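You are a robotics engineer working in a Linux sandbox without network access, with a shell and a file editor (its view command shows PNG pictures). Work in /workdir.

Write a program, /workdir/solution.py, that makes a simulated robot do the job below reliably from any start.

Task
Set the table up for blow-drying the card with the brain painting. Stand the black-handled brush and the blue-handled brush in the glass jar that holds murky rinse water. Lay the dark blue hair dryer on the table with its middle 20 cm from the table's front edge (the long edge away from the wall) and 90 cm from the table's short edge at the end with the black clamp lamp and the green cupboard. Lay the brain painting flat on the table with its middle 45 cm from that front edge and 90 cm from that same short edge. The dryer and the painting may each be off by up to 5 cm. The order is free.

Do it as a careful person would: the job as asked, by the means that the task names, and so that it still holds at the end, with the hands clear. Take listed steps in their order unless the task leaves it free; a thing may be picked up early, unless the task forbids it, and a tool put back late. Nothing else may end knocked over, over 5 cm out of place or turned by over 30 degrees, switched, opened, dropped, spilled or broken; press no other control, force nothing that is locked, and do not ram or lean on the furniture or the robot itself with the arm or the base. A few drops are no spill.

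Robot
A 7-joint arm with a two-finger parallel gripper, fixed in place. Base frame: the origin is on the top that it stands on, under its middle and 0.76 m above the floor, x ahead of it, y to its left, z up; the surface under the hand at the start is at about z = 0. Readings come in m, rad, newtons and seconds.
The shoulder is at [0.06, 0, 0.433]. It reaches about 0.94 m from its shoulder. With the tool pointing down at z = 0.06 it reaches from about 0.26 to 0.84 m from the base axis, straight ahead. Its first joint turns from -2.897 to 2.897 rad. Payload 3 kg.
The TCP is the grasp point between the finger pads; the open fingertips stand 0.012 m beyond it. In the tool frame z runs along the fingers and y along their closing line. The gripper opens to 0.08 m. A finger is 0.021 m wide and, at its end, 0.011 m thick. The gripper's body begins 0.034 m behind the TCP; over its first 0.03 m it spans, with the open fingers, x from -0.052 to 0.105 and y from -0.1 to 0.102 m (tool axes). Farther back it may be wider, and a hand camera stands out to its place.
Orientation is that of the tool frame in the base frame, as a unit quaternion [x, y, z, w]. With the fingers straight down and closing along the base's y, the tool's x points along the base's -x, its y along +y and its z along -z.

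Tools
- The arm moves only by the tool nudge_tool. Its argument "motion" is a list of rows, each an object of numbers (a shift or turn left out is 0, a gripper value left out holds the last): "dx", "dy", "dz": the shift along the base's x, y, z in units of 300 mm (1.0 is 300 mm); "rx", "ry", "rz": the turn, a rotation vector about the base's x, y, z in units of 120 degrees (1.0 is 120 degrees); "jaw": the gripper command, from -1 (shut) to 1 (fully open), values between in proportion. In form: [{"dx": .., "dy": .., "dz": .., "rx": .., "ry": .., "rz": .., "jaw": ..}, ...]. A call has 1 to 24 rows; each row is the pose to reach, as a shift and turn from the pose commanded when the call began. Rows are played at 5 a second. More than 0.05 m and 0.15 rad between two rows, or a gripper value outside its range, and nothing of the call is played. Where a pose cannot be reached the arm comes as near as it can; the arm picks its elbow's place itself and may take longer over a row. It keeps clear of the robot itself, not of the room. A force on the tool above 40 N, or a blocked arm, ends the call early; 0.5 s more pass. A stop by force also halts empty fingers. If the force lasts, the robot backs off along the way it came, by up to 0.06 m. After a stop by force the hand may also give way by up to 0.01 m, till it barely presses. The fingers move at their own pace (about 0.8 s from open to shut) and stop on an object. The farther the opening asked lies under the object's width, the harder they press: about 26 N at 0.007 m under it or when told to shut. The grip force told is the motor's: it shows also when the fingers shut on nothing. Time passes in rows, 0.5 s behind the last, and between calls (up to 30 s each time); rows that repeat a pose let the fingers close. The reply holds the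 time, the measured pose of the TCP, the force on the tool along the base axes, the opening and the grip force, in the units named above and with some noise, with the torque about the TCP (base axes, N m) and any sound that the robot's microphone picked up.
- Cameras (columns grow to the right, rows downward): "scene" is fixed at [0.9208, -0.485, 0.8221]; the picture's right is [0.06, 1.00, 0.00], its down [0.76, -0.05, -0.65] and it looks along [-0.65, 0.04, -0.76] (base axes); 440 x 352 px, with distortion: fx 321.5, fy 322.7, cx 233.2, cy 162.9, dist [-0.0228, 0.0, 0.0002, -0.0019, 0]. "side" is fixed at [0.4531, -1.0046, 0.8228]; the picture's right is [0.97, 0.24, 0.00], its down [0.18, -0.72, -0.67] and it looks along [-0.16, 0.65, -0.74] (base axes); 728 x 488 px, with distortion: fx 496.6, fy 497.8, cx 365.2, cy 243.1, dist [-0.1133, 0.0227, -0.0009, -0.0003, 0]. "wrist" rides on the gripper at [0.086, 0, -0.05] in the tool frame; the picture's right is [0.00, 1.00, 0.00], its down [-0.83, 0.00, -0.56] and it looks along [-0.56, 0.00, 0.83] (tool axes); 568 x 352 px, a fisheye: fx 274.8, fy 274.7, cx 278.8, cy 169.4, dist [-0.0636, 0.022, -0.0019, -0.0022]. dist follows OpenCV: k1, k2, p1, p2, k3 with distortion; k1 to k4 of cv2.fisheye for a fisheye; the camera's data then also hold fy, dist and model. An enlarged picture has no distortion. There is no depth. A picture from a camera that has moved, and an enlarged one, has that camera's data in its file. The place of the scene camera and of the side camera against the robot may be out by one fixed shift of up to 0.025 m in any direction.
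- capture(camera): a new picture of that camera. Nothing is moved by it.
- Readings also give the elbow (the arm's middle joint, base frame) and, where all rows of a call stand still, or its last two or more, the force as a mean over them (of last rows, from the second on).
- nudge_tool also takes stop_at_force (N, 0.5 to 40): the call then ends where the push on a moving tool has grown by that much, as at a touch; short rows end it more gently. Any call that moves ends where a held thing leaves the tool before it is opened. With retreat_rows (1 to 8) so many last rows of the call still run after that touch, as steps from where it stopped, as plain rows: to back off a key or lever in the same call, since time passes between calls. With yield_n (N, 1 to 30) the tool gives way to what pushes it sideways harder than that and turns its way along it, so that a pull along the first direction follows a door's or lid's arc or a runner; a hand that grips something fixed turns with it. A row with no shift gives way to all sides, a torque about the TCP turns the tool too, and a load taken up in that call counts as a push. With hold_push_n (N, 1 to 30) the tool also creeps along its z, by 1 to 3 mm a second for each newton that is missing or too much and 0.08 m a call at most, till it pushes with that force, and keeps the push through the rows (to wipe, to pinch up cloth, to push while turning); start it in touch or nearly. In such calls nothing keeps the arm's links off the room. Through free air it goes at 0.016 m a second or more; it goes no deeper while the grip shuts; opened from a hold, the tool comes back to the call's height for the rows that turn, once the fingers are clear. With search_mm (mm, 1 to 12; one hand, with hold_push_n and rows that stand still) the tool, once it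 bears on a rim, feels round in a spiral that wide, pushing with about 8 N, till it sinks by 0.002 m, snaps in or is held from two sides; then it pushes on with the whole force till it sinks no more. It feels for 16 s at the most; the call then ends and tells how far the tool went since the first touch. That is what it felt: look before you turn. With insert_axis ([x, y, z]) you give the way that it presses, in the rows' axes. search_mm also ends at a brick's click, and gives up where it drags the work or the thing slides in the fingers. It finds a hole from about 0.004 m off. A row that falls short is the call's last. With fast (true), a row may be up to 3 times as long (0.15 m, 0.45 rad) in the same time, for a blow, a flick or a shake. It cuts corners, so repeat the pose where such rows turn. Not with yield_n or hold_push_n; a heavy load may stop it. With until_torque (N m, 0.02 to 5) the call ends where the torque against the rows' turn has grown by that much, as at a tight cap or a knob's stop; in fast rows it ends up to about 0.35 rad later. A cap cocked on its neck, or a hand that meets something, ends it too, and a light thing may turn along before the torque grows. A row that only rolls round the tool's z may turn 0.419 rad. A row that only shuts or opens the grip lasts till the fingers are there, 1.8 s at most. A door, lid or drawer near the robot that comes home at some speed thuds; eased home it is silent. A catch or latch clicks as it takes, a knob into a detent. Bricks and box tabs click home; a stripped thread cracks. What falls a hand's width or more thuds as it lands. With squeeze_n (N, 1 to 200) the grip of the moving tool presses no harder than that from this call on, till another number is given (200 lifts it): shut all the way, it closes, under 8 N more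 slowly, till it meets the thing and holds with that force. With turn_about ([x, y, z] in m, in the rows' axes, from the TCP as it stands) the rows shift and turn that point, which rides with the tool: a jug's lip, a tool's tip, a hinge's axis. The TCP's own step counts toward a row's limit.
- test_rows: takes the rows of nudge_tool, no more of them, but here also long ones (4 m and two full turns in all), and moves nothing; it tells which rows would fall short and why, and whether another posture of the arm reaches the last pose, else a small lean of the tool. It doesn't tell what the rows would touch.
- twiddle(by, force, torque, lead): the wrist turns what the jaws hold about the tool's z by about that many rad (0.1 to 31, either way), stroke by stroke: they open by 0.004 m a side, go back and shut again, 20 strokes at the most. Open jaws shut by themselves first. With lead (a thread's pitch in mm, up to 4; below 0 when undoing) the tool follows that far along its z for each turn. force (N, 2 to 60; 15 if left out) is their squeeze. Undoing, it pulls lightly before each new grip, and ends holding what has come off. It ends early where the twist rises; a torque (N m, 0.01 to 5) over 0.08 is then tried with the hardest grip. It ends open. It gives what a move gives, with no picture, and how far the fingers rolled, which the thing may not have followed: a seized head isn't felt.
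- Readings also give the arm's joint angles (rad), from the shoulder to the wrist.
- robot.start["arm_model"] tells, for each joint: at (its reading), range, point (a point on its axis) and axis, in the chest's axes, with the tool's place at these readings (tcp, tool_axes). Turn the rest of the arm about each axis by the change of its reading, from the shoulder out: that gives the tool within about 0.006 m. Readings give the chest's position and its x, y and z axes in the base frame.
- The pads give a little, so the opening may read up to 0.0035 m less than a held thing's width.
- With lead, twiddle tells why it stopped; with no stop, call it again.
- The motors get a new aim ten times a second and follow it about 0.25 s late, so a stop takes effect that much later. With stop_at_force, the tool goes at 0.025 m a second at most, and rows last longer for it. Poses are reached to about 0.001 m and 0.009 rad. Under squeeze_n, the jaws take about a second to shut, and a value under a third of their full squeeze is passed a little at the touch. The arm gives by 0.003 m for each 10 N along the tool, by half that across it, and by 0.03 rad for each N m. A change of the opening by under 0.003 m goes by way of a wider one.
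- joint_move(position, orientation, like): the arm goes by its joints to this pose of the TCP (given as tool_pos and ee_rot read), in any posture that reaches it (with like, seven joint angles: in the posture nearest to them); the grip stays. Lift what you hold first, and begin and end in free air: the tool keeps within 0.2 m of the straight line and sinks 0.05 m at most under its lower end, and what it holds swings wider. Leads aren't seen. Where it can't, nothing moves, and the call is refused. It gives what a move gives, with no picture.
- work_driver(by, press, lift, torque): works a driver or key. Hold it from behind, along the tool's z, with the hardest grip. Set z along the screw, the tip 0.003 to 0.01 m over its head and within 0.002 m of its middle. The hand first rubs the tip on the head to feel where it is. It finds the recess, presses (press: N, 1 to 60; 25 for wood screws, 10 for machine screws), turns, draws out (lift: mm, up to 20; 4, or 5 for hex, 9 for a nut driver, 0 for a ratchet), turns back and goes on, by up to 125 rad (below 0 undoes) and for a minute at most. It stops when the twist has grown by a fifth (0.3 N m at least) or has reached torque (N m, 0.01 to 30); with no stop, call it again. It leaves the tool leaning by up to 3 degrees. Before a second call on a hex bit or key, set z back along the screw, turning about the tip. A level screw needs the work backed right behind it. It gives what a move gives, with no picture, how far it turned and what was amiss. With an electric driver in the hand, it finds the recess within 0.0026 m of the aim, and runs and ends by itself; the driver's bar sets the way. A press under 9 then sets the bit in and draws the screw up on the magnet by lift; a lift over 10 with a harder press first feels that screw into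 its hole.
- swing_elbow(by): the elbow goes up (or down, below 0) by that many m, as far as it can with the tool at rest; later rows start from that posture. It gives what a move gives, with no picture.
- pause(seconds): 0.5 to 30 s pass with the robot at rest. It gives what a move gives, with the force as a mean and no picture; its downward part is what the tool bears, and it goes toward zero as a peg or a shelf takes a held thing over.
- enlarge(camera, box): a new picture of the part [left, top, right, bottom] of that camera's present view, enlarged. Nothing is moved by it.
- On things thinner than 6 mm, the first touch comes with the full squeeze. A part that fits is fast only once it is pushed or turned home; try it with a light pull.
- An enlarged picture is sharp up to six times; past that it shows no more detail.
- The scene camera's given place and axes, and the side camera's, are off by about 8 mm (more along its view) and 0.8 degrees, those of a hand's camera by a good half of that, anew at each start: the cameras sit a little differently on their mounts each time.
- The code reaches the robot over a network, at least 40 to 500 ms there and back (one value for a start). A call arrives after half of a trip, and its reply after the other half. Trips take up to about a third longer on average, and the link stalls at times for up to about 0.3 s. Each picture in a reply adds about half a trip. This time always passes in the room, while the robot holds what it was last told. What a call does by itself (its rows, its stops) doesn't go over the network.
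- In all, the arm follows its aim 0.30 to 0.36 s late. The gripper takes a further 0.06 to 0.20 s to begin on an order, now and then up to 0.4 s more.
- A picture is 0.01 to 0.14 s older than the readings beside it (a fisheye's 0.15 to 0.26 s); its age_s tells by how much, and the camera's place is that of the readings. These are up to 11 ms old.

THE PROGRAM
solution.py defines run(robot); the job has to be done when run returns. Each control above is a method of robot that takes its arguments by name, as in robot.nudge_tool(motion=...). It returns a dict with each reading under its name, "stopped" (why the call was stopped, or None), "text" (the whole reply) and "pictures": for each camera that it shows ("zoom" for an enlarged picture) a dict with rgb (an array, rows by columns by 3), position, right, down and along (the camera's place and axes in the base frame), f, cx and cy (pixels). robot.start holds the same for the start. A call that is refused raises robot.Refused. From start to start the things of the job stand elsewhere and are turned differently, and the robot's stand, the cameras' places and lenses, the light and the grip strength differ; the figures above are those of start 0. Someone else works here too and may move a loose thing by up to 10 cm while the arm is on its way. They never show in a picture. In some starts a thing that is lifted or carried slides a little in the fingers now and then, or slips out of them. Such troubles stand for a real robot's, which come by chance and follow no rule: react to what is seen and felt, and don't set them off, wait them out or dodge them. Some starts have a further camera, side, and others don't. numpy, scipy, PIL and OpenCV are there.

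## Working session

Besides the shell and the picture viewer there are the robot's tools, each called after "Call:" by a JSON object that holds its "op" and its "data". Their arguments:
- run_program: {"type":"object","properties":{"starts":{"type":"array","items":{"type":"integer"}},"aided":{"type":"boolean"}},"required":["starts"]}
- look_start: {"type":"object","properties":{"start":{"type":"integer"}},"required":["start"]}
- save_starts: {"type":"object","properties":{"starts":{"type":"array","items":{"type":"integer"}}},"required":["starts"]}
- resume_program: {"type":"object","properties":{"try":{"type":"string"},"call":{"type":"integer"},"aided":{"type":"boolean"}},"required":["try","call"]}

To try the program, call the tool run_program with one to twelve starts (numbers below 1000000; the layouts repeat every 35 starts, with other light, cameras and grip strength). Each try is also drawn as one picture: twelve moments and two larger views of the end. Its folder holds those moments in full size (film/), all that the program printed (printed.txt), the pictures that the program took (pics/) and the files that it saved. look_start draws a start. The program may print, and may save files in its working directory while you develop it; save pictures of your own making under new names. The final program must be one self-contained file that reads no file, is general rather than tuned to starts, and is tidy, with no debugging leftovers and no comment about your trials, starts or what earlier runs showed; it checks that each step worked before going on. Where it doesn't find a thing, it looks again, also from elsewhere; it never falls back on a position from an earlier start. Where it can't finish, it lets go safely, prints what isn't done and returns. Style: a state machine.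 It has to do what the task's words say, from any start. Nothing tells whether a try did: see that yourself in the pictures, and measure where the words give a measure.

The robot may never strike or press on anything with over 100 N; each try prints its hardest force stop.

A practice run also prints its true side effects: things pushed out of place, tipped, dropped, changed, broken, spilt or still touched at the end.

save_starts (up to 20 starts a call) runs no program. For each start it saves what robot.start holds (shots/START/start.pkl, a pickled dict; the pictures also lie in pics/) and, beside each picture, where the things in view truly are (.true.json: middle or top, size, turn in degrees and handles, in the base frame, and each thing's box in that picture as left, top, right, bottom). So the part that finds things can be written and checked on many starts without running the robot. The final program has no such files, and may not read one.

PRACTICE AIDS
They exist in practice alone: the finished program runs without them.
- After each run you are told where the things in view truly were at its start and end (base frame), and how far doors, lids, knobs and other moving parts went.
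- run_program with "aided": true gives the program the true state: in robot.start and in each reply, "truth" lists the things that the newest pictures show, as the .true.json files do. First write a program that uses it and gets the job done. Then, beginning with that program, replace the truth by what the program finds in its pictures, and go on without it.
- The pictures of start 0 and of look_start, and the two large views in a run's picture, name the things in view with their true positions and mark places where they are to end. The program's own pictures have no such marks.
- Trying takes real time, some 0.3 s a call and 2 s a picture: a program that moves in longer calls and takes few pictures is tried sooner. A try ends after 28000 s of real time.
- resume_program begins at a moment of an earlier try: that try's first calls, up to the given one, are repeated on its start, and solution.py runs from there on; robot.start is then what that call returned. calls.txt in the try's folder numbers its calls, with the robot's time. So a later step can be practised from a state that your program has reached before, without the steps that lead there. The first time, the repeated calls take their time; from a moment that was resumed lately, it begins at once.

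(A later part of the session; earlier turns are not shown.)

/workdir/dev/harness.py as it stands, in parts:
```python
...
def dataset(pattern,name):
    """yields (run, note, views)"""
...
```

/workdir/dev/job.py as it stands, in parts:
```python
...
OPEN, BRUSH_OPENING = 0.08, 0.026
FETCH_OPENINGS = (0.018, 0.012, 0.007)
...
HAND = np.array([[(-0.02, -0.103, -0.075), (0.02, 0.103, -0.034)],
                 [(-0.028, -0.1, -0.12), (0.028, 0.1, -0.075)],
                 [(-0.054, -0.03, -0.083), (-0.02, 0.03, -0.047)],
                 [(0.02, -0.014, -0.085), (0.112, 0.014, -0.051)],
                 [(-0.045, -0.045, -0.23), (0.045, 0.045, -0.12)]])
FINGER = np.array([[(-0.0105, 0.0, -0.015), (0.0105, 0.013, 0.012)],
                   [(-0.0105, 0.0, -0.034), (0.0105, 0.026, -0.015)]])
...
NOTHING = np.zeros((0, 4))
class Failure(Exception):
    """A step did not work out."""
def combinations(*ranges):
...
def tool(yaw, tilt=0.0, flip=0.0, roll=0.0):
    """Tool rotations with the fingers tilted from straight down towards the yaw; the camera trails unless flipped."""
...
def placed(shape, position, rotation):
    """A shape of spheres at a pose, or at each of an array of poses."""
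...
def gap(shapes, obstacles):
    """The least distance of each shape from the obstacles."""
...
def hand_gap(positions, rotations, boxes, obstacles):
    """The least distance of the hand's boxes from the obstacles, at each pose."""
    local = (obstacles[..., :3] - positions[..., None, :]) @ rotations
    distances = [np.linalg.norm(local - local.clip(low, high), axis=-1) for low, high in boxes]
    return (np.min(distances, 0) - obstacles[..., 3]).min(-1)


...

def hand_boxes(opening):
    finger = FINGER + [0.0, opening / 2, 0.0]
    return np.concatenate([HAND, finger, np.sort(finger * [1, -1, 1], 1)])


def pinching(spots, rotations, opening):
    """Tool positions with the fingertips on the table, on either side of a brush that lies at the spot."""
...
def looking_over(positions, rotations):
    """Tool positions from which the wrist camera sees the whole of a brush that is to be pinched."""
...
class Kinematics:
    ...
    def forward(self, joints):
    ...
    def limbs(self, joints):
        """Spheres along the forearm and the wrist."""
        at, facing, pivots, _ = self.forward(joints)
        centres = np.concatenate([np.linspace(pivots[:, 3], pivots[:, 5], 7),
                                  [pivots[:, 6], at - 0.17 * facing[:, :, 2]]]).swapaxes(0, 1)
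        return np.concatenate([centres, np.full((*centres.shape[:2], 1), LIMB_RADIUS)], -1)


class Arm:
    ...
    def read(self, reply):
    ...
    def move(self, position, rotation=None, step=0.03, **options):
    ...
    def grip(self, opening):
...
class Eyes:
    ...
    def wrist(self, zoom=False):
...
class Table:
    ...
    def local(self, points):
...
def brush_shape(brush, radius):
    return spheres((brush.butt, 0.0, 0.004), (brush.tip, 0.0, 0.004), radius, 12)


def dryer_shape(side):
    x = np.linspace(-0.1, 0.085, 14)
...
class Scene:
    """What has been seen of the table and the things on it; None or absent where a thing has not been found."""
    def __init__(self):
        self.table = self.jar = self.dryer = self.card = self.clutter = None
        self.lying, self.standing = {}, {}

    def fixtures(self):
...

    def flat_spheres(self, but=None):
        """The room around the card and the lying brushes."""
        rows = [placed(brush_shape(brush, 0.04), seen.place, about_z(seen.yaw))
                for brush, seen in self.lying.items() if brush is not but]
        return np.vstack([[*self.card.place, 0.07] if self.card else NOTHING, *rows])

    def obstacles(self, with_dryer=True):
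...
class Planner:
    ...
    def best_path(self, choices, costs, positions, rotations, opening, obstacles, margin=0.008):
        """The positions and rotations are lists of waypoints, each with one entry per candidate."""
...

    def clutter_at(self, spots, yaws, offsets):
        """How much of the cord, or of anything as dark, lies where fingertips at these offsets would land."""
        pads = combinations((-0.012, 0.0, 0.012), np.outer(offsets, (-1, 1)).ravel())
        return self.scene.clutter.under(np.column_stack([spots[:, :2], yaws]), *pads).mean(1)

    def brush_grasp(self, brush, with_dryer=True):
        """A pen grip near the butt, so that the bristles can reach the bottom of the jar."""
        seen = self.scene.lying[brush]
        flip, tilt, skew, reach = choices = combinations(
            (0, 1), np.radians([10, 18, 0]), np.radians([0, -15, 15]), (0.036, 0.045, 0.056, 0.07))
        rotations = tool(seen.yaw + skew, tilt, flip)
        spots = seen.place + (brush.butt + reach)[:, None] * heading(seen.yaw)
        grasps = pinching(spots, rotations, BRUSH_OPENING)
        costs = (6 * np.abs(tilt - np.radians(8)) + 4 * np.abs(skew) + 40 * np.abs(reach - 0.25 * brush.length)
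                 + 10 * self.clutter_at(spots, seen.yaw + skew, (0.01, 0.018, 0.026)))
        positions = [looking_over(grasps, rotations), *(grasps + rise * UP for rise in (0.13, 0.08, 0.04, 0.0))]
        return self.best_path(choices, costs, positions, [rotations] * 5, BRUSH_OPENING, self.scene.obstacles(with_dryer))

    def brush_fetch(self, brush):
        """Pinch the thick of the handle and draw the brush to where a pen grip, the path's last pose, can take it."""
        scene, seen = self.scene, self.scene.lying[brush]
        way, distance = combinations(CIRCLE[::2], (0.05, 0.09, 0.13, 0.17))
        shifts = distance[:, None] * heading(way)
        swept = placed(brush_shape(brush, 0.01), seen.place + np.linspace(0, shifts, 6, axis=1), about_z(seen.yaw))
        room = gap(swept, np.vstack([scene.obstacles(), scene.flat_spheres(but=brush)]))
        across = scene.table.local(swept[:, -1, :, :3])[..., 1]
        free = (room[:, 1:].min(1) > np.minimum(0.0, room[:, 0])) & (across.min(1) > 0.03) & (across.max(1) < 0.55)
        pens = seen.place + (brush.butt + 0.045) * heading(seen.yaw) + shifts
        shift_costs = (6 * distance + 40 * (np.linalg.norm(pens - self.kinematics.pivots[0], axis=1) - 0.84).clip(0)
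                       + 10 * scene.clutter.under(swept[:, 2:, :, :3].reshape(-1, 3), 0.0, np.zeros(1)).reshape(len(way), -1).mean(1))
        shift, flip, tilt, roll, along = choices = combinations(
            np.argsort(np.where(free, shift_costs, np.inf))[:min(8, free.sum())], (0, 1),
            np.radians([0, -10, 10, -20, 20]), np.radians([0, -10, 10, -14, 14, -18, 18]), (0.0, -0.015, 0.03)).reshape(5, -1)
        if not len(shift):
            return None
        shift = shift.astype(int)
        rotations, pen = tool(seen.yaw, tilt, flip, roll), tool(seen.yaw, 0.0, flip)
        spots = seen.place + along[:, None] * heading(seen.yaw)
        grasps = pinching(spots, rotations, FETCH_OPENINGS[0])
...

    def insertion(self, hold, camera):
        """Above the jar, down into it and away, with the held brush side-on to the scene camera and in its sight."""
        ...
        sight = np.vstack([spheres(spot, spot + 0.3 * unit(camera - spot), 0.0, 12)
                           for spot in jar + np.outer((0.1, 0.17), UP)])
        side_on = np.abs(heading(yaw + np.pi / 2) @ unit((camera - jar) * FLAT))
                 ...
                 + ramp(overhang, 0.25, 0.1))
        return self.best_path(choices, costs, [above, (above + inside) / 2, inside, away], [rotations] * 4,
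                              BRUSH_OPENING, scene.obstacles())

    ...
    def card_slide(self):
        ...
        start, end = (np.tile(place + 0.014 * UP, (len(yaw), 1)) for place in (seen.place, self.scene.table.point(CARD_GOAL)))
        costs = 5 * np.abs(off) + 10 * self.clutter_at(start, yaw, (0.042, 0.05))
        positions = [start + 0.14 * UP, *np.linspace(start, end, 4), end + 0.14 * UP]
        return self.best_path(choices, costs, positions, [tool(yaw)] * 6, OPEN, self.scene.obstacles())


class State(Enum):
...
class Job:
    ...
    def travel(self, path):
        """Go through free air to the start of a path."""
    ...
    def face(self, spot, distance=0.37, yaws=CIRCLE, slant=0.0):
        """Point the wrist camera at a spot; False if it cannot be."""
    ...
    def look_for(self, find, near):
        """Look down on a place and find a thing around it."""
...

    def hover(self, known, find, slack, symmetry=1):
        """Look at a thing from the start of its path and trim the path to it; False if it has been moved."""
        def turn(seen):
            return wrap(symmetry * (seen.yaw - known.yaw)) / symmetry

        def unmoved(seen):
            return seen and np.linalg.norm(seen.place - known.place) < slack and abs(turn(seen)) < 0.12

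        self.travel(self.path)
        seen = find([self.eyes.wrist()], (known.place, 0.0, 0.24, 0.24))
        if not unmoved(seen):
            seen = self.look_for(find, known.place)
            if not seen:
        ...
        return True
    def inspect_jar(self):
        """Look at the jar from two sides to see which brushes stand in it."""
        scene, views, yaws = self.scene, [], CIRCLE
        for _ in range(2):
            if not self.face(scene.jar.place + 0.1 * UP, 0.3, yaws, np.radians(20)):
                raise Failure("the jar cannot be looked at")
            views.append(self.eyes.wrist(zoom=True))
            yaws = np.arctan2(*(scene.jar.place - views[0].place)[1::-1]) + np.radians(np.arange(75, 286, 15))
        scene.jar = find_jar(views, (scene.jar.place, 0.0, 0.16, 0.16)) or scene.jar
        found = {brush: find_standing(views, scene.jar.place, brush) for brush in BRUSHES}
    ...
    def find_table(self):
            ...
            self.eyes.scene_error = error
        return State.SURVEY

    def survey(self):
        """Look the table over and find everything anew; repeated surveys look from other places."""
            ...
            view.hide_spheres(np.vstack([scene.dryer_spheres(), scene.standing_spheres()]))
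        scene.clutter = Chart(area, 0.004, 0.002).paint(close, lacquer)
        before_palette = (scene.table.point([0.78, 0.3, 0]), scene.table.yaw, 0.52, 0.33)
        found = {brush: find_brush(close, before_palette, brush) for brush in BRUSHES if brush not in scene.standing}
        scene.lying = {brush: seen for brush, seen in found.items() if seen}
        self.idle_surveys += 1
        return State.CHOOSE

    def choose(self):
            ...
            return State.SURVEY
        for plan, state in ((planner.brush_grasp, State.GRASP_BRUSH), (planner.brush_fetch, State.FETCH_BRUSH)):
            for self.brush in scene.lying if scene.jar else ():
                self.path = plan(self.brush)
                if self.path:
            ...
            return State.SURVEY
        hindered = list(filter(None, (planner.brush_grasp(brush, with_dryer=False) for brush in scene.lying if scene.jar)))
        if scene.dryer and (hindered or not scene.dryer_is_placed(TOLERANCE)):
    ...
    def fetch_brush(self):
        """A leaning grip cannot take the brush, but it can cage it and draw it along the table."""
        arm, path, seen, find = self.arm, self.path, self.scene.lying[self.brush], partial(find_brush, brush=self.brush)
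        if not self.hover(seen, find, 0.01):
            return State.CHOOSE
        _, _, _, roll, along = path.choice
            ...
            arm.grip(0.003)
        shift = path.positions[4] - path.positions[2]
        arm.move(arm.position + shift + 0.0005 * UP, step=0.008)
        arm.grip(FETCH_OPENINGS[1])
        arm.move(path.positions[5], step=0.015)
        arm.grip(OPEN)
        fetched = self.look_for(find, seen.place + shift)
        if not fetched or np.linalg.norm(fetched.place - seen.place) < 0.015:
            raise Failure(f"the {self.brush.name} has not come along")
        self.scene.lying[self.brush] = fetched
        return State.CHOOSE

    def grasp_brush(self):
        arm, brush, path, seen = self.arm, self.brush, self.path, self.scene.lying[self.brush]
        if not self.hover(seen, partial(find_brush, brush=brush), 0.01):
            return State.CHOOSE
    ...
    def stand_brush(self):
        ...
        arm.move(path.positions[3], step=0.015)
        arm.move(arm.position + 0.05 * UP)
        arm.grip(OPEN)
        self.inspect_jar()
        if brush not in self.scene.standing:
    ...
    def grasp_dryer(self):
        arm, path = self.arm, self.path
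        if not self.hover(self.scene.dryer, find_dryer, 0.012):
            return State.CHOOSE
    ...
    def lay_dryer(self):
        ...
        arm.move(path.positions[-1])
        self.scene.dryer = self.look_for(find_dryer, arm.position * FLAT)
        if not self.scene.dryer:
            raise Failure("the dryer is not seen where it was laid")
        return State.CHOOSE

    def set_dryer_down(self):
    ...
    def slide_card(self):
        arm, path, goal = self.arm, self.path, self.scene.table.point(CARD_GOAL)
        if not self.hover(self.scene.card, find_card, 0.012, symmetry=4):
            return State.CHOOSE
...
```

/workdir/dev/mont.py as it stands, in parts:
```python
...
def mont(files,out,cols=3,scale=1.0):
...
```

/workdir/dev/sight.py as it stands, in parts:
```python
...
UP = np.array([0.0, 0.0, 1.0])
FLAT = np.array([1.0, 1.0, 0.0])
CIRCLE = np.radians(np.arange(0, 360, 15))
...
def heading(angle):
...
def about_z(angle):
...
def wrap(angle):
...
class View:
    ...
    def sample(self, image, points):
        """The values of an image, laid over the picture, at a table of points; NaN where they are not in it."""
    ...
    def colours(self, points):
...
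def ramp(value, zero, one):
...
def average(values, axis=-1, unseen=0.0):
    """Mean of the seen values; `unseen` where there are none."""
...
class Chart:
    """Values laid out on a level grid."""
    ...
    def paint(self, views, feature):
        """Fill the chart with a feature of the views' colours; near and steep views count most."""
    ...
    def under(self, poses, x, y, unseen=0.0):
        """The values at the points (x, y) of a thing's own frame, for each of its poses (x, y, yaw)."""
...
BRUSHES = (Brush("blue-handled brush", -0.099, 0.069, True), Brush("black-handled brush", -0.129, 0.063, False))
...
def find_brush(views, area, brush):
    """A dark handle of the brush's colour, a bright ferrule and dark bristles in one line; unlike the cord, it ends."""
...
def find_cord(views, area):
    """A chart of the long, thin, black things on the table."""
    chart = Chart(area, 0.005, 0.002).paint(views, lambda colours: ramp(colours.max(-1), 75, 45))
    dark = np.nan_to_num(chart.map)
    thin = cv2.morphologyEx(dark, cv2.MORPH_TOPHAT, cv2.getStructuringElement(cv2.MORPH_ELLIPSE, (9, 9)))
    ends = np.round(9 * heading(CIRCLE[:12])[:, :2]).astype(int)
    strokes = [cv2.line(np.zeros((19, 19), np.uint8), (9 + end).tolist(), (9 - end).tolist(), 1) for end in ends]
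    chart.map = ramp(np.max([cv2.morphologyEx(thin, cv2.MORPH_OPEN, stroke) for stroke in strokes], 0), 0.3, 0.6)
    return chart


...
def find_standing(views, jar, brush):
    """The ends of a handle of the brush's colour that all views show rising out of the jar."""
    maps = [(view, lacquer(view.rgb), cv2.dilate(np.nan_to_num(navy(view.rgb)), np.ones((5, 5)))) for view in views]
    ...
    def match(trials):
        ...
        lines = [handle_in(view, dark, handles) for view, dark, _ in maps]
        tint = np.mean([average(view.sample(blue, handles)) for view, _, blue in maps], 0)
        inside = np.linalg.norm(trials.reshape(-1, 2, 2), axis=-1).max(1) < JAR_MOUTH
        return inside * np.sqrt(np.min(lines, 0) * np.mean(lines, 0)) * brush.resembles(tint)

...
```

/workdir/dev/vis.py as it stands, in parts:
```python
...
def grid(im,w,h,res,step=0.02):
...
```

```bash
cd /workdir; cat dev/harness.py dev/build.py dev/lg.sh dev/p1.py dev/v3.py dev/v4.py dev/e1.py
```

```text
"""development only: records replies, logs states and truth"""
import pickle, time, numpy as np, cv2, traceback
class Rec:
    def __init__(s,robot):
        s._r=robot; s.start=robot.start; s.Refused=robot.Refused; s.calls=[]; s.tag=''; s.truth={}; s.clock=0; s.notes=[]; s.pics={}
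        s.note(robot.start)
    def note(s,rep):
        for t in rep.get('truth') or []: s.truth[t['name']]=t
        s.clock=rep.get('clock',s.clock)
    def __getattr__(s,name):
        f=getattr(s._r,name)
        def call(**kw):
            try: rep=f(**kw)
            except s.Refused as e:
                s.calls.append(dict(name=name,kw=kw,refused=str(e),tag=s.tag)); raise
            s.note(rep); r=dict(rep)
            r['pictures']={k:dict(p,rgb=cv2.imencode('.png',p['rgb'])[1]) for k,p in (rep.get('pictures') or {}).items()}
            for k,p in (rep.get('pictures') or {}).items(): s.pics[id(p)]=(len(s.calls),k,p)
            s.calls.append(dict(name=name,kw=kw,rep=r,tag=s.tag))
            if rep.get('stopped'): s.log('   stop:',rep['stopped'][11:62],rep.get('tool_pos'),rep.get('force'))
            if name=='nudge_tool' and 'jaw' in kw['motion'][0]: s.log('   grip %.2f -> %.4f'%(kw['motion'][0]['jaw'],rep['opening']))
            return rep
        return call
    def log(s,*a): print('[%3d %5.0f]'%(len(s.calls),s.clock),*a,file=s.file,flush=True)
class Replay:
    class Refused(Exception): pass
    class End(BaseException): pass
        d=pickle.load(open(path,'rb')); s.start=d['start']; s._calls=d['calls']; s.i=0
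    def __getattr__(s,name):
        def call(**kw):
            if s.i>=len(s._calls) or s._calls[s.i]['name']!=name: raise s.End(s.i,name)
            c=s._calls[s.i]; s.i+=1
            if 'refused' in c: raise s.Refused(c['refused'])
            return decode(c['rep'])
        return call
def decode(rep):
    return dict(rep,pictures={k:dict(p,rgb=cv2.imdecode(p['rgb'],1)) for k,p in rep['pictures'].items()})
def wrap(G,logname='log.txt',save=True):
    inner=G['run']
    def run(robot):
        np.set_printoptions(precision=3,suppress=True,linewidth=170)
        rec=Rec(robot); rec.file=open(logname,'w'); jobs=[]; t0=time.time()
        fits=[]; bf=G['best_fit']
        def best_fit(*a):
            r=bf(*a); fits.append(r[1]); return r
        G['best_fit']=best_fit
        names={'blue-handled brush':'round brush','black-handled brush':'flat brush'}
        def hook(name):
            f=G[name]
            def g(views,area,*a,**k):
                fits.clear(); t=time.time(); r=f(views,area,*a,**k); err=''; a=(*a,*k.values())
                T=rec.truth; hd=G['heading']
                plain=lambda x:x.name if hasattr(x,'blue') else x
                rec.notes.append(dict(name=name,tag=rec.tag,call=len(rec.calls),area=area,args=[plain(x) for x in a],truth=dict(T),hand=(jobs[0].arm.position,jobs[0].arm.rotation),held=jobs[0].hold is not None,
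                    views=[(rec.pics[id(v.lens)][:2],v.place,v.axes,cv2.imencode('.png',np.isnan(v.rgb[...,0]).astype('u1'))[1]) for v in views if id(v.lens) in rec.pics]))
                if r is not None and name in('find_jar','find_card'):
                    t_=T.get({'find_jar':'rinse water jar','find_card':'brain painting'}[name])
                    if t_: err=(r.place-t_['centre'])[:2]*1000
                if r is not None and name=='find_dryer' and 'hair dryer' in T:
                    t_=T['hair dryer']; err=np.append((r.place+G['about_z'](r.yaw)@[0,-0.071*r.side,0]-t_['centre'])[:2]*1000,np.degrees(G['wrap'](r.yaw-np.radians(t_['yaw']))))
                if r is not None and name=='find_brush' and names[a[0].name] in T and jobs[0].hold is None:
                    b=a[0]; t_=T[names[b.name]]; err=np.append((r.place+(b.tip+b.butt)/2*hd(r.yaw)-t_['centre'])[:2]*1000,np.degrees(G['wrap'](r.yaw-np.radians(t_['yaw']))))
                if r is not None and name=='find_standing' and names[a[0].name] in T:
                    err=((r[0]+r[1])/2-T[names[a[0].name]]['centre'])*1000
                if not isinstance(err,str): err='err '+str(np.round(err).astype(int))
                rec.log('  ',name,a[0].name[:5] if a and hasattr(a[0],'name') else '',len(views),'score %.2f'%max(fits,default=0),'NONE' if r is None else '',err,'%.1fs'%(time.time()-t))
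                return r
            G[name]=g
        for n in('find_jar','find_card','find_dryer','find_brush','find_standing','find_edge'): hook(n)
        Job=G['Job']; step=Job.step
        def logged(job,state):
            if not jobs: jobs.append(job)
            rec.tag=state.name; rec.log(state.name,job.brush.name if 'BRUSH' in state.name else '',job.path.choice if job.path is not None and state.name[:4] in('GRAS','SLID','FETC') else '')
            r=step(job,state)
            if state.name=='FIND_TABLE' and job.scene.table and 'work table front strip' in rec.truth:
                st=rec.truth['work table front strip']; y=np.radians(st['yaw']); R=G['about_z'](y)
                rec.log('   table err',np.round((job.scene.table.point(np.array([.9,.3,0]))-(st['top']+R@[.1,.175,0]))@R*1000)[:2],'yaw %.2f'%np.degrees(job.scene.table.yaw-y))
            return r
        Job.step=logged
        fh=G['find_held']
        def find_held(view,*args):
            job=jobs[0]; h=job.hold; a=job.arm
            rec.notes.append(dict(name='hold',call=len(rec.calls),truth=dict(rec.truth),hand=(a.position,a.rotation),hold=(h.brush.name,h.tip,h.direction),jar=job.scene.jar.place,views=[(rec.pics[id(view.lens)][:2],view.place,view.axes,None)]))
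            fits.clear(); r=fh(view,*args); t=rec.truth.get(names[h.brush.name])
            rec.log('   find_held score %.2f'%max(fits),None if r is None else 'swing %.0f'%np.degrees(r),'true-believed',None if not t else np.round(((t['centre']-a.position)@a.rotation-h.tip+h.brush.length/2*h.direction)*1000),'open %.4f'%a.opening)
            return r
        G['find_held']=find_held
        pr=print
        def both(*a,**k): pr(*a,**k); rec.log('PRINT',*a)
        G['print']=both
        try: inner(rec)
        except Exception:
            rec.log(traceback.format_exc()); raise
        finally:
            rec.log('END real %.0fs'%(time.time()-t0))
            if save: pickle.dump(dict(start=rec.start,calls=rec.calls,notes=rec.notes),open('rec.pkl','wb'))
    return run

def dataset(pattern,name):
    """yields (run, note, views)"""
    import glob,sight
    for f in sorted(glob.glob('/workdir/runs/'+pattern+'/rec.pkl')):
        d=pickle.load(open(f,'rb'))
        for n in d.get('notes',[]):
            if n['name']!=name: continue
            vs=[]
            for (i,k),place,axes,mask in n['views']:
                v=sight.View(decode(d['calls'][i]['rep'])['pictures'][k]); v.place,v.axes=place,axes
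                if mask is not None: v.rgb[cv2.imdecode(mask,0)>0]=np.nan
                vs.append(v)
            yield f.split('/')[-2],n,vs
import sys
src=open('/workdir/dev/sight.py').read().rstrip()+'\n\n\n'+open('/workdir/dev/job.py').read().split('# BEGIN\n')[1]
if '--dev' in sys.argv:
    src+='\n\nimport sys; sys.path.insert(0,"/workdir/dev"); import harness; run=harness.wrap(globals())\n'
open('/workdir/solution.py','w').write(src)
#!/bin/bash
# lg.sh run from to : compact log
awk -v a=${2:-0} -v b=${3:-9999} '{n=substr($0,2,3)+0; if(n>=a&&n<=b) print}' /workdir/runs/$1/log.txt | grep -v "CHOOSE\|grip 1.00\|grip -0.35\|find_edge" | sed -e 's/ [0-9.]*s$//' -e 's/the force on the tool //' -e 's/-handled brush//' -e 's/  */ /g' -e 's/find_//' -e 's/score //' | cut -c1-170
# planner on true layouts
import sys; sys.path.insert(0,'/workdir/dev')
from job import *
import vis,time,types
np.set_printoptions(precision=2,suppress=True,linewidth=200)
NAMES={'round brush':BRUSHES[0],'flat brush':BRUSHES[1]}
def true_scene(T,table):
    sc=Scene(); sc.table=table
    c=lambda n:np.array(T[n]['centre'])*FLAT
    sc.jar=Sighting(c('rinse water jar'),0,1)
    y=np.radians(T['hair dryer']['yaw']); sc.dryer=Sighting(c('hair dryer')+about_z(y)@[0,0.071,0],y,1)
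    k=np.array(T['brain painting']['corners']); sc.card=Sighting(c('brain painting'),np.arctan2(*(k[1]-k[0])[1::-1]),1)
    for n,b in NAMES.items():
        y=np.radians(T[n]['yaw']); sc.lying[b]=Sighting(c(n)-(b.tip+b.butt)/2*heading(y),y,1)
    sc.clutter=Chart((table.corner,0,.01,.01),0,0.002)
    return sc
def setup(s):
    st=vis.start(s); o,a,u,v=vis.frame(s)
    sc=true_scene(vis.things(s),Table(np.array([*o,0]),a))
    arm=Arm(types.SimpleNamespace(start=st))
    return st,sc,Planner(Kinematics(st),arm,sc)
def simulate(s,st,sc,P):
    out=[]; t=time.time(); cam=np.array(st['pictures']['scene']['position'])
    for it in range(8):
        for b in list(sc.lying):
            p=P.brush_grasp(b)
            if p: break
        else: p=None
        if p:
            seen=sc.lying.pop(b); _,_,skew,reach=p.choice; d=heading(seen.yaw+skew)
            h=Hold(b,b.length-reach,d@p.rotations[-1])
            P.arm.joints=p.joints
            q=P.insertion(h,cam)
            out.append('%s f%d t%d s%d e%d'%(b.name[:4],p.choice[0],round(np.degrees(p.choice[1])),round(np.degrees(skew)),reach*1000))
            if q is None: out.append('NOINS'); continue
            try: r=len(P.route(q.joints,h.spheres()))
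            except Failure: r='NOROUTE'
            out.append('b%d l%d d%d r%s;'%(np.degrees(abs(wrap(q.choice[0]-np.arctan2(*(cam-sc.jar.place)[1::-1])))),round(np.degrees(q.choice[1])),q.choice[3]*1000,r))
            e=-heading(q.choice[0]); f=sc.jar.place-0.031*e+0.008*UP
            sc.standing[b]=(f,f+b.length*unit(0.062*e+0.097*UP)); P.arm.joints=q.joints
            continue
        for b in list(sc.lying):
            p=P.brush_fetch(b)
            if p: break
        else: p=None
        if p:
            sh=p.positions[4]-p.positions[2]; sc.lying[b].place=sc.lying[b].place+sh
            out.append('FETCH %s %s t%d r%d x%d;'%(b.name[:4],np.round((sh@about_z(sc.table.yaw))[:2]*100),np.degrees(p.choice[2]),np.degrees(p.choice[3]),p.choice[4]*1000)); continue
        way=list(filter(None,(P.brush_grasp(b,False) for b in sc.lying)))
        if way or not sc.dryer_is_placed(0.02):
            p=P.dryer_move(way)
            if not p: out.append('NODRYER'); break
            R=p.rotations[-1]@p.rotations[0].T; turn=np.arctan2(R[1,0],R[0,0])
            sc.dryer=Sighting((p.positions[-2]-R@(p.positions[1]-sc.dryer.place))*FLAT,sc.dryer.yaw+turn,1)
            out.append('%s h%d t%d lean%d up%d;'%('dry' if sc.dryer_is_placed(.01) else 'PARK',round(np.degrees(wrap(sc.dryer.yaw-sc.table.yaw))-81),np.degrees(turn),np.degrees(np.arccos(-p.rotations[0][2,2])),round(100*(p.positions[2,2]-p.positions[1,2]))))
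            continue
        break
    if sc.lying: out.append('LEFT')
    out.append('card' if P.card_slide() else 'NOCARD')
    return ' '.join(out)+' %.0fs'%(time.time()-t)
if __name__=='__main__':
    for s in map(int,sys.argv[1:]) if sys.argv[1:] else range(35):
        print(s,simulate(s,*setup(s)),flush=True)
from v1 import *
out=[]; done=set()
for pat in sys.argv[1:]:
  for r,n,vs in harness.dataset(pat,'find_brush'):
    if len(vs)>=4 and r not in done:
        done.add(r); c,y,_,_=n['area']; area=(c,y,0.52,0.33)
        m=find_cord(vs,area).map[::-1]
        x=np.repeat(np.nan_to_num(m,nan=0.2)[...,None]*255,3,2).astype('u1').copy(); x[m>0.75]=(255,255,0); cv2.putText(x,r,(3,14),0,0.5,(0,255,0))
        out.append(Image.fromarray(x))
mont.mont(out,'/workdir/tmp/a.png',3)
from v1 import *
out=[]
for spec in sys.argv[1:]:
  run,call=spec.split(':')
  for name in ('find_standing','hold'):
    for r,n,vs in harness.dataset(run,name):
      if n['call']==int(call):
        for v in vs:
            x=np.nan_to_num(v.rgb).clip(0,255).astype('u1').copy(); cv2.putText(x,spec,(3,14),0,0.5,(0,255,0)); out.append(Image.fromarray(x))
        break
mont.mont(out,'/workdir/tmp/a.png',4,0.8)
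# margins of find_brush
import sys; sys.path.insert(0,'/workdir/dev')
import sight; from v1 import *; import ds,pickle,time
def cases(pattern,old=True):
    if old:
        errs=pickle.load(open('/workdir/tmp/errs.pkl','rb'))
        for s in ds.surveys():
            d=ds.load(s); vs=[]
            y=np.radians(d['T']['hair dryer']['yaw']); import job
            sp=job.placed(job.dryer_shape(1),np.array(d['T']['hair dryer']['centre'])*FLAT+about_z(y)@[0,.071,0],about_z(y))
            for sh in d['shots']:
                if sh['tag'][0]=='Z':
                    v=View(sh['pic'],errs[s]); v.hide_own_hand(sh['p'],sh['R'],sh['opening']); v.hide_spheres(sp); vs.append(v)
            for b in BRUSHES: yield 'old%d'%s,b,vs,(d['o']+d['R']@[.78,.35,0],d['yaw'],.52,.37),d['T']
    for run,n,vs in harness.dataset(pattern,'find_brush'):
        if not n['held']: yield run+':%d'%n['call'],B[n['args'][0]],vs,n['area'],n['truth']
def margins(b,vs,area,T):
    got={}
    def bp(score,seeds,yaws,*a,**k): got.update(score=score,seeds=seeds,yaws=yaws,a=a)
    keep=sight.best_pose; sight.best_pose=bp; sight.find_brush(vs,area,b); sight.best_pose=keep
    t=T[NAMES[b.name]]; y=np.radians(t['yaw']); o=np.array(t['centre'])*FLAT-(b.tip+b.butt)/2*heading(y)
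    near=lambda p:(np.linalg.norm(p[:,:2]-o[:2],axis=1)<0.03)&(np.abs(wrap(p[:,2]-y))<0.25)
    tr=best_fit(lambda p:got['score'](p)*near(p),np.array([[*o[:2],y]]),(0.002,0.002,0.03))
    f=keep(lambda p:got['score'](p)*~near(p),got['seeds'],got['yaws'],0.002,0.03,least=-1)
    margins.info=[]
    for p in (tr[0],[*f.place[:2],f.yaw]) if f else ():
        got['score'](np.array([p])); margins.info.append(getattr(sight.find_brush,'info',''))
    return tr[1],(f.score if f else 0),f
if __name__=='__main__':
    which=sys.argv[2] if len(sys.argv)>2 else 'b'
    out=[]
    for name,b,vs,area,T in cases(sys.argv[1],len(sys.argv)<4):
        if b.name.startswith(which):
            t,f,_=margins(b,vs,area,T); out.append('%s %s%d %.2f/%.2f'%(name.replace('_start','s'),b.name[:3],len(vs),t,f)+(str(margins.info) if t<0.55 or f>0.33 else ''))
    print(' | '.join(out))
```

```bash
cd /workdir; cp dev/job.py tmp/job_v4.py; cp dev/sight.py tmp/sight_v4.py
python3 - <<'EOF'
import re
def sub(src,a,b,n=1):
    assert src.count(a)==n,(a,src.count(a)); return src.replace(a,b)
s=open('dev/sight.py').read()
s=sub(s,'''    """A chart of the long, thin, black things on the table."""
    chart = Chart(area, 0.005, 0.002).paint(views, lambda colours: ramp(colours.max(-1), 75, 45))
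    dark = np.nan_to_num(chart.map)
    thin = cv2.morphologyEx(dark, cv2.MORPH_TOPHAT, cv2.getStructuringElement(cv2.MORPH_ELLIPSE, (9, 9)))
''','''    """Points along the long, thin, black things on the table."""
    dark = Chart(area, 0.005, 0.002).paint(views, lambda colours: ramp(colours.max(-1), 75, 45))
    thin = cv2.morphologyEx(np.nan_to_num(dark.map), cv2.MORPH_TOPHAT, cv2.getStructuringElement(cv2.MORPH_ELLIPSE, (9, 9)))
''')
s=sub(s,'''    chart.map = ramp(np.max([cv2.morphologyEx(thin, cv2.MORPH_OPEN, stroke) for stroke in strokes], 0), 0.3, 0.6)
    return chart
''','''    lines = np.max([cv2.morphologyEx(thin, cv2.MORPH_OPEN, stroke) for stroke in strokes], 0) > 0.45
    return dark.grid[::2, ::2][lines[::2, ::2]]
''')
s=sub(s,'''that all views show rising''','''that the views show rising''')
s=sub(s,'''tint = np.mean([average(view.sample(blue, handles)) for view, _, blue in maps], 0)''','''tint = np.median([average(view.sample(blue, handles)) for view, _, blue in maps], 0)''')
s=sub(s,'''np.sqrt(np.min(lines, 0) * np.mean(lines, 0))''','''np.sqrt(np.sort(lines, 0)[-2] * np.mean(lines, 0))''')
open('dev/sight.py','w').write(s)

j=open('dev/job.py').read()
j=sub(j,'''    return (np.min(distances, 0) - obstacles[..., 3]).min(-1)
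''','''    return (np.min(distances, 0) - obstacles[..., 3]).min(-1, initial=1.0)
''')
j=sub(j,'''def hand_boxes(opening):
    finger = FINGER + [0.0, opening / 2, 0.0]
    return np.concatenate([HAND, finger, np.sort(finger * [1, -1, 1], 1)])
''','''def finger_boxes(opening):
    finger = FINGER + [0.0, opening / 2, 0.0]
    return np.concatenate([finger, np.sort(finger * [1, -1, 1], 1)])


def hand_boxes(opening):
    return np.concatenate([HAND, finger_boxes(opening)])
''')
j=sub(j,'''        """Spheres along the forearm and the wrist."""
        at, facing, pivots, _ = self.forward(joints)
        centres = np.concatenate([np.linspace(pivots[:, 3], pivots[:, 5], 7),
''','''        """Spheres along the arm, from above the shoulder to the wrist."""
        at, facing, pivots, _ = self.forward(joints)
        centres = np.concatenate([np.linspace(pivots[:, 1], pivots[:, 2], 6)[-2:], np.linspace(pivots[:, 3], pivots[:, 5], 7),
''')
j=sub(j,'''radius, 12)


def dryer_shape''','''radius, 32)


def dryer_shape''')
j=sub(j,'''        self.table = self.jar = self.dryer = self.card = self.clutter = None
        self.lying, self.standing = {}, {}
''','''        self.table = self.jar = self.dryer = self.card = None
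        self.lying, self.standing, self.cord = {}, {}, NOTHING
''')
j=sub(j,'''    def flat_spheres(self, but=None):
        """The room around the card and the lying brushes."""
        rows = [placed(brush_shape(brush, 0.04), seen.place, about_z(seen.yaw))
                for brush, seen in self.lying.items() if brush is not but]
        return np.vstack([[*self.card.place, 0.07] if self.card else NOTHING, *rows])
''','''    def lying_spheres(self, brushes, radius):
        return np.vstack([NOTHING, *(placed(brush_shape(brush, radius), self.lying[brush].place, about_z(self.lying[brush].yaw))
                                     for brush in brushes)])

    def flat_spheres(self, but=None):
        """The room around the card and the lying brushes."""
        return np.vstack([[*self.card.place, 0.07] if self.card else NOTHING, self.lying_spheres(self.lying.keys() - {but}, 0.04)])

    def touches_cord(self, brush):
        return gap(self.lying_spheres([brush], 0.012), self.cord) < 0
''')
j=sub(j,'''    def clutter_at(self, spots, yaws, offsets):
        """How much of the cord, or of anything as dark, lies where fingertips at these offsets would land."""
        pads = combinations((-0.012, 0.0, 0.012), np.outer(offsets, (-1, 1)).ravel())
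        return self.scene.clutter.under(np.column_stack([spots[:, :2], yaws]), *pads).mean(1)
''','''    def snagging(self, positions, rotations, opening):
        """A cost for fingers that come near the dryer's cord."""
        return 5 * ramp(hand_gap(positions, rotations, finger_boxes(opening), self.scene.cord), 0.012, 0.0)
''')
j=sub(j,'''+ 10 * self.clutter_at(spots, seen.yaw + skew, (0.01, 0.018, 0.026)))''','''+ self.snagging(grasps, rotations, BRUSH_OPENING))''')
a=j.index('    def brush_fetch'); b=j.index('    def insertion')
j=j[:a]+'''    def brush_draws(self, brush):
        """The best shifts of a lying brush towards the robot and clear of the cord, and their costs."""
        scene, seen = self.scene, self.scene.lying[brush]
        way, distance = combinations(CIRCLE[::2], (0.05, 0.09, 0.13, 0.17))
        shifts = distance[:, None] * heading(seen.yaw + way)
        swept = placed(brush_shape(brush, 0.01), seen.place + np.linspace(0, shifts, 6, axis=1), about_z(seen.yaw))
        room = gap(swept, np.vstack([scene.obstacles(), scene.flat_spheres(but=brush)]))
        slack = gap(swept, scene.cord)
        across = scene.table.local(swept[:, -1, :, :3])[..., 1]
        free = ((room[:, 1:].min(1) > np.minimum(0.0, room[:, 0])) & (slack[:, -1] > 0.005)
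                & (across.min(1) > 0.03) & (across.max(1) < 0.55))
        reach = np.linalg.norm(swept[:, -1, 0, :3] - self.kinematics.pivots[0], axis=1)
        costs = (6 * distance + 30 * (reach - 0.84).clip(0) + ramp(slack[:, -1], 0.03, 0.005)
                 + 3 * ramp(slack[:, 1:], 0.005, 0.0).mean(1) * np.abs(np.sin(way)))
        best = np.flatnonzero(free)[np.argsort(costs[free])[:10]]
        return costs[best], shifts[best]

    def brush_fetch(self, brush):
        """Pinch the thick of the handle and draw the brush to where a pen grip, the path's last pose, can take it."""
        seen = self.scene.lying[brush]
        draw_costs, draws = self.brush_draws(brush)
        if not len(draws):
            return None
        draw, flip, tilt, roll, along = choices = combinations(
            range(len(draws)), (0, 1), np.radians([0, -10, 10, -20, 20]), np.radians([0, -10, 10, -14, 14, -18, 18]),
            (0.0, -0.015, 0.03, -0.05))
        shifts = draws[draw.astype(int)]
        rotations, pen = tool(seen.yaw, tilt, flip, roll), tool(seen.yaw, 0.0, flip)
        grasps = pinching(seen.place + along[:, None] * heading(seen.yaw), rotations, FETCH_OPENINGS[0])
        track = np.linspace(grasps, grasps + shifts, 3)
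        costs = (draw_costs[draw.astype(int)] + 2 * np.abs(tilt) + 5 * np.abs(roll) + 30 * np.abs(along)
                 + sum(self.snagging(position, rotations, FETCH_OPENINGS[0]) for position in track))
        positions = [looking_over(grasps, rotations), grasps + 0.13 * UP, *track, track[-1] + 0.13 * UP,
                     pinching(seen.place + (brush.butt + 0.045) * heading(seen.yaw) + shifts, pen, BRUSH_OPENING)]
        return self.best_path(choices, costs, positions, [rotations] * 6 + [pen], BRUSH_OPENING, self.scene.obstacles())

'''+j[b:]
j=sub(j,'''jar + np.outer((0.1, 0.17), UP)])''','''jar + np.outer((0.1, 0.16, 0.22), UP)])''')
j=sub(j,'''[above, (above + inside) / 2, inside, away], [rotations] * 4,
                              BRUSH_OPENING, scene.obstacles())''','''[above, (above + inside) / 2, inside, away, away + 0.05 * UP],
                              [rotations] * 5, BRUSH_OPENING, scene.obstacles())''')
j=sub(j,'''        arm.move(arm.position + 0.05 * UP)
        arm.grip(OPEN)
        self.inspect_jar()''','''        arm.move(path.positions[4])
        arm.grip(OPEN)
        self.inspect_jar()''')
j=sub(j,'''        costs = 5 * np.abs(off) + 10 * self.clutter_at(start, yaw, (0.042, 0.05))
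''','''        costs = 5 * np.abs(off) + self.snagging(start, tool(yaw), OPEN)
''')
j=sub(j,'''    def hover(self, known, find, slack, symmetry=1):
        """Look at a thing from the start of its path and trim the path to it; False if it has been moved."""
        def turn(seen):
            return wrap(symmetry * (seen.yaw - known.yaw)) / symmetry

        def unmoved(seen):
            return seen and np.linalg.norm(seen.place - known.place) < slack and abs(turn(seen)) < 0.12

        self.travel(self.path)
        seen = find([self.eyes.wrist()], (known.place, 0.0, 0.24, 0.24))
        if not unmoved(seen):
''','''    def hover(self, known, find, symmetry=1, rough=False):
        """Look at a thing from the start of its path and trim the path to it; False if it has been moved.

        The view of a large thing from there is rough: it only tells whether to look again from above.
        """
        def turn(seen):
            return wrap(symmetry * (seen.yaw - known.yaw)) / symmetry

        def unmoved(seen, slack=0.01):
            return seen and np.linalg.norm(seen.place - known.place) < slack and abs(turn(seen)) < 0.12

        self.travel(self.path)
        seen = find([self.eyes.wrist()], (known.place, 0.0, 0.24, 0.24))
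        if rough and unmoved(seen, 0.02):
            seen = known
        if not unmoved(seen):
''')
j=sub(j,'self.hover(seen, find, 0.01)','self.hover(seen, find)')
j=sub(j,'partial(find_brush, brush=brush), 0.01)','partial(find_brush, brush=brush))')
j=sub(j,'find_dryer, 0.012)','find_dryer, rough=True)')
j=sub(j,'find_card, 0.012, symmetry=4)','find_card, symmetry=4)')
j=sub(j,'''        """Look at the jar from two sides to see which brushes stand in it."""
        scene, views, yaws = self.scene, [], CIRCLE
        for _ in range(2):
            if not self.face(scene.jar.place + 0.1 * UP, 0.3, yaws, np.radians(20)):
                raise Failure("the jar cannot be looked at")
            views.append(self.eyes.wrist(zoom=True))
            yaws = np.arctan2(*(scene.jar.place - views[0].place)[1::-1]) + np.radians(np.arange(75, 286, 15))
''','''        """Look at the jar from three sides to see which brushes stand in it."""
        scene, views, yaws = self.scene, [], CIRCLE
        while len(views) < 3 and self.face(scene.jar.place + 0.1 * UP, 0.3, yaws, np.radians(20)):
            views.append(self.eyes.wrist(zoom=True))
            yaws = yaws[np.abs(wrap(yaws - np.arctan2(*(scene.jar.place - views[-1].place)[1::-1]))) > np.radians(70)]
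        if len(views) < 2:
            raise Failure("the jar cannot be looked at")
''')
j=sub(j,'''        scene.clutter = Chart(area, 0.004, 0.002).paint(close, lacquer)
''','')
j=sub(j,'''        self.idle_surveys += 1
''','''        cord = np.pad(find_cord(close, area), ((0, 0), (0, 1)))
        scene.cord = cord[gap(cord[:, None], scene.lying_spheres(scene.lying, 0.008)) > 0]
        self.idle_surveys += 1
''')
j=sub(j,'''        for plan, state in ((planner.brush_grasp, State.GRASP_BRUSH), (planner.brush_fetch, State.FETCH_BRUSH)):
            for self.brush in scene.lying if scene.jar else ():
''','''        lying = list(scene.lying) if scene.jar else []
        for plan, state, brushes in ((planner.brush_grasp, State.GRASP_BRUSH, itertools.filterfalse(scene.touches_cord, lying)),
                                     (planner.brush_fetch, State.FETCH_BRUSH, lying),
                                     (planner.brush_grasp, State.GRASP_BRUSH, filter(scene.touches_cord, lying))):
            for self.brush in brushes:
''')
j=sub(j,'for brush in scene.lying if scene.jar)))','for brush in lying)))')
j=sub(j,'''        """A leaning grip cannot take the brush, but it can cage it and draw it along the table."""
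        arm, path, seen, find = self.arm, self.path, self.scene.lying[self.brush], partial(find_brush, brush=self.brush)
        if not self.hover(seen, find):
''','''        """Draw a brush along the table, out from under the cord or into reach; a grip that leans far only cages it."""
        arm, path, seen = self.arm, self.path, self.scene.lying[self.brush]
        if not self.hover(seen, partial(find_brush, brush=self.brush)):
''')
j=sub(j,'''        shift = path.positions[4] - path.positions[2]
        arm.move(arm.position + shift + 0.0005 * UP, step=0.008)
''','''        arm.move(arm.position + path.positions[4] - path.positions[2], step=0.006, hold_push_n=3)
''')
j=sub(j,'''        fetched = self.look_for(find, seen.place + shift)
        if not fetched or np.linalg.norm(fetched.place - seen.place) < 0.015:
            raise Failure(f"the {self.brush.name} has not come along")
        self.scene.lying[self.brush] = fetched
        return State.CHOOSE
''','''        self.survey()
        if np.linalg.norm(self.scene.lying.get(self.brush, seen).place - seen.place) < 0.015:
            raise Failure(f"the {self.brush.name} has not come along")
        return State.CHOOSE
''')
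j=sub(j,'''        self.scene.dryer = self.look_for(find_dryer, arm.position * FLAT)
        if not self.scene.dryer:
            raise Failure("the dryer is not seen where it was laid")
        return State.CHOOSE
''','''        return State.SURVEY
''')
open('dev/job.py','w').write(j)
p=open('dev/p1.py').read()
p=p.replace("    sc.clutter=Chart((table.corner,0,.01,.01),0,0.002)\n","")
open('dev/p1.py','w').write(p)
EOF
cat > dev/v3.py <<'EOF'
# cord points and tangles for recorded surveys
from v1 import *
import job,sight
out=[]; done=set()
for pat in sys.argv[1:]:
  for r,n,vs in harness.dataset(pat,'find_brush'):
    if len(vs)>=4 and r not in done:
        done.add(r); c,y,_,_=n['area']; area=(c,y,0.52,0.33)
        sc=job.Scene()
        for b in BRUSHES:
            f=sight.find_brush(vs,area,b)
            if f: sc.lying[b]=f
        cord=np.pad(find_cord(vs,area),((0,0),(0,1))); sc.cord=cord[job.gap(cord[:,None],sc.lying_spheres(sc.lying,0.008))>0]
        x=np.stack([Chart(area,0.004,0.002).paint(vs,lambda c:c[...,k]).map for k in range(3)],-1); x=np.nan_to_num(x).clip(0,255).astype('u1')
        l=((sc.cord[:,:3]-c)@about_z(y))[:,:2]/0.002+[260,165]
        for u,v in np.round(l).astype(int): x[v:v+2,u:u+2]=(255,255,0)
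        x=x[::-1].copy()
        cv2.putText(x,r+' '+' '.join('%s %.0f'%(b.name[:3],1000*job.gap(sc.lying_spheres([b],0),sc.cord)) for b in sc.lying),(3,14),0,0.5,(0,255,0))
        out.append(Image.fromarray(x))
mont.mont(out,'/workdir/tmp/a.png',3)
EOF
cd dev; python3 v3.py '011*' '014*' && (for k in 0 1 2 3; do python3 p1.py $(seq $k 4 34) > ../tmp/p1_$k.txt 2>&1 & done; wait; cat ../tmp/p1_?.txt | sort -n | grep "NO\|LEFT\|FETCH\|PARK\|Error\|Trace"); nproc
```

```text
0 blue f1 t10 s0 e45 b132 l15 d18 r3; FETCH blac [-4. -2.] t-10 r0 x30; blac f0 t10 s0 e56 b132 l15 d18 r3; dry h15 t-15 lean15 up5; card 14s
5 blac f1 t10 s0 e45 b106 l15 d18 r3; FETCH blue [-16.  -6.] t-20 r0 x-15; blue f1 t10 s0 e45 b121 l15 d18 r3; dry h15 t-124 lean11 up5; card 11s
22 blac f0 t10 s0 e45 b116 l15 d18 r3; FETCH blue [-9.  2.] t0 r0 x0; blue f1 t10 s0 e45 b131 l15 d18 r3; dry h0 t2 lean15 up5; card 13s
23 blac f0 t10 s0 e45 b121 l15 d18 r3; FETCH blue [5. 1.] t-10 r0 x0; blue f1 t10 s0 e45 b133 l5 d35 r5; dry h-90 t81 lean34 up5; card 15s
30 blac f1 t10 s0 e45 b137 l15 d18 r3; FETCH blue [-7. 11.] t10 r18 x-15; blue f1 t10 s0 e56 b137 l5 d18 r3; dry h0 t-11 lean15 up5; card 18s
31 blac f1 t10 s0 e45 b110 l15 d18 r3; FETCH blue [-9.  2.] t0 r-10 x0; blue f0 t10 s0 e45 b95 l5 d18 r2; dry h-15 t58 lean15 up5; card 12s
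2
```

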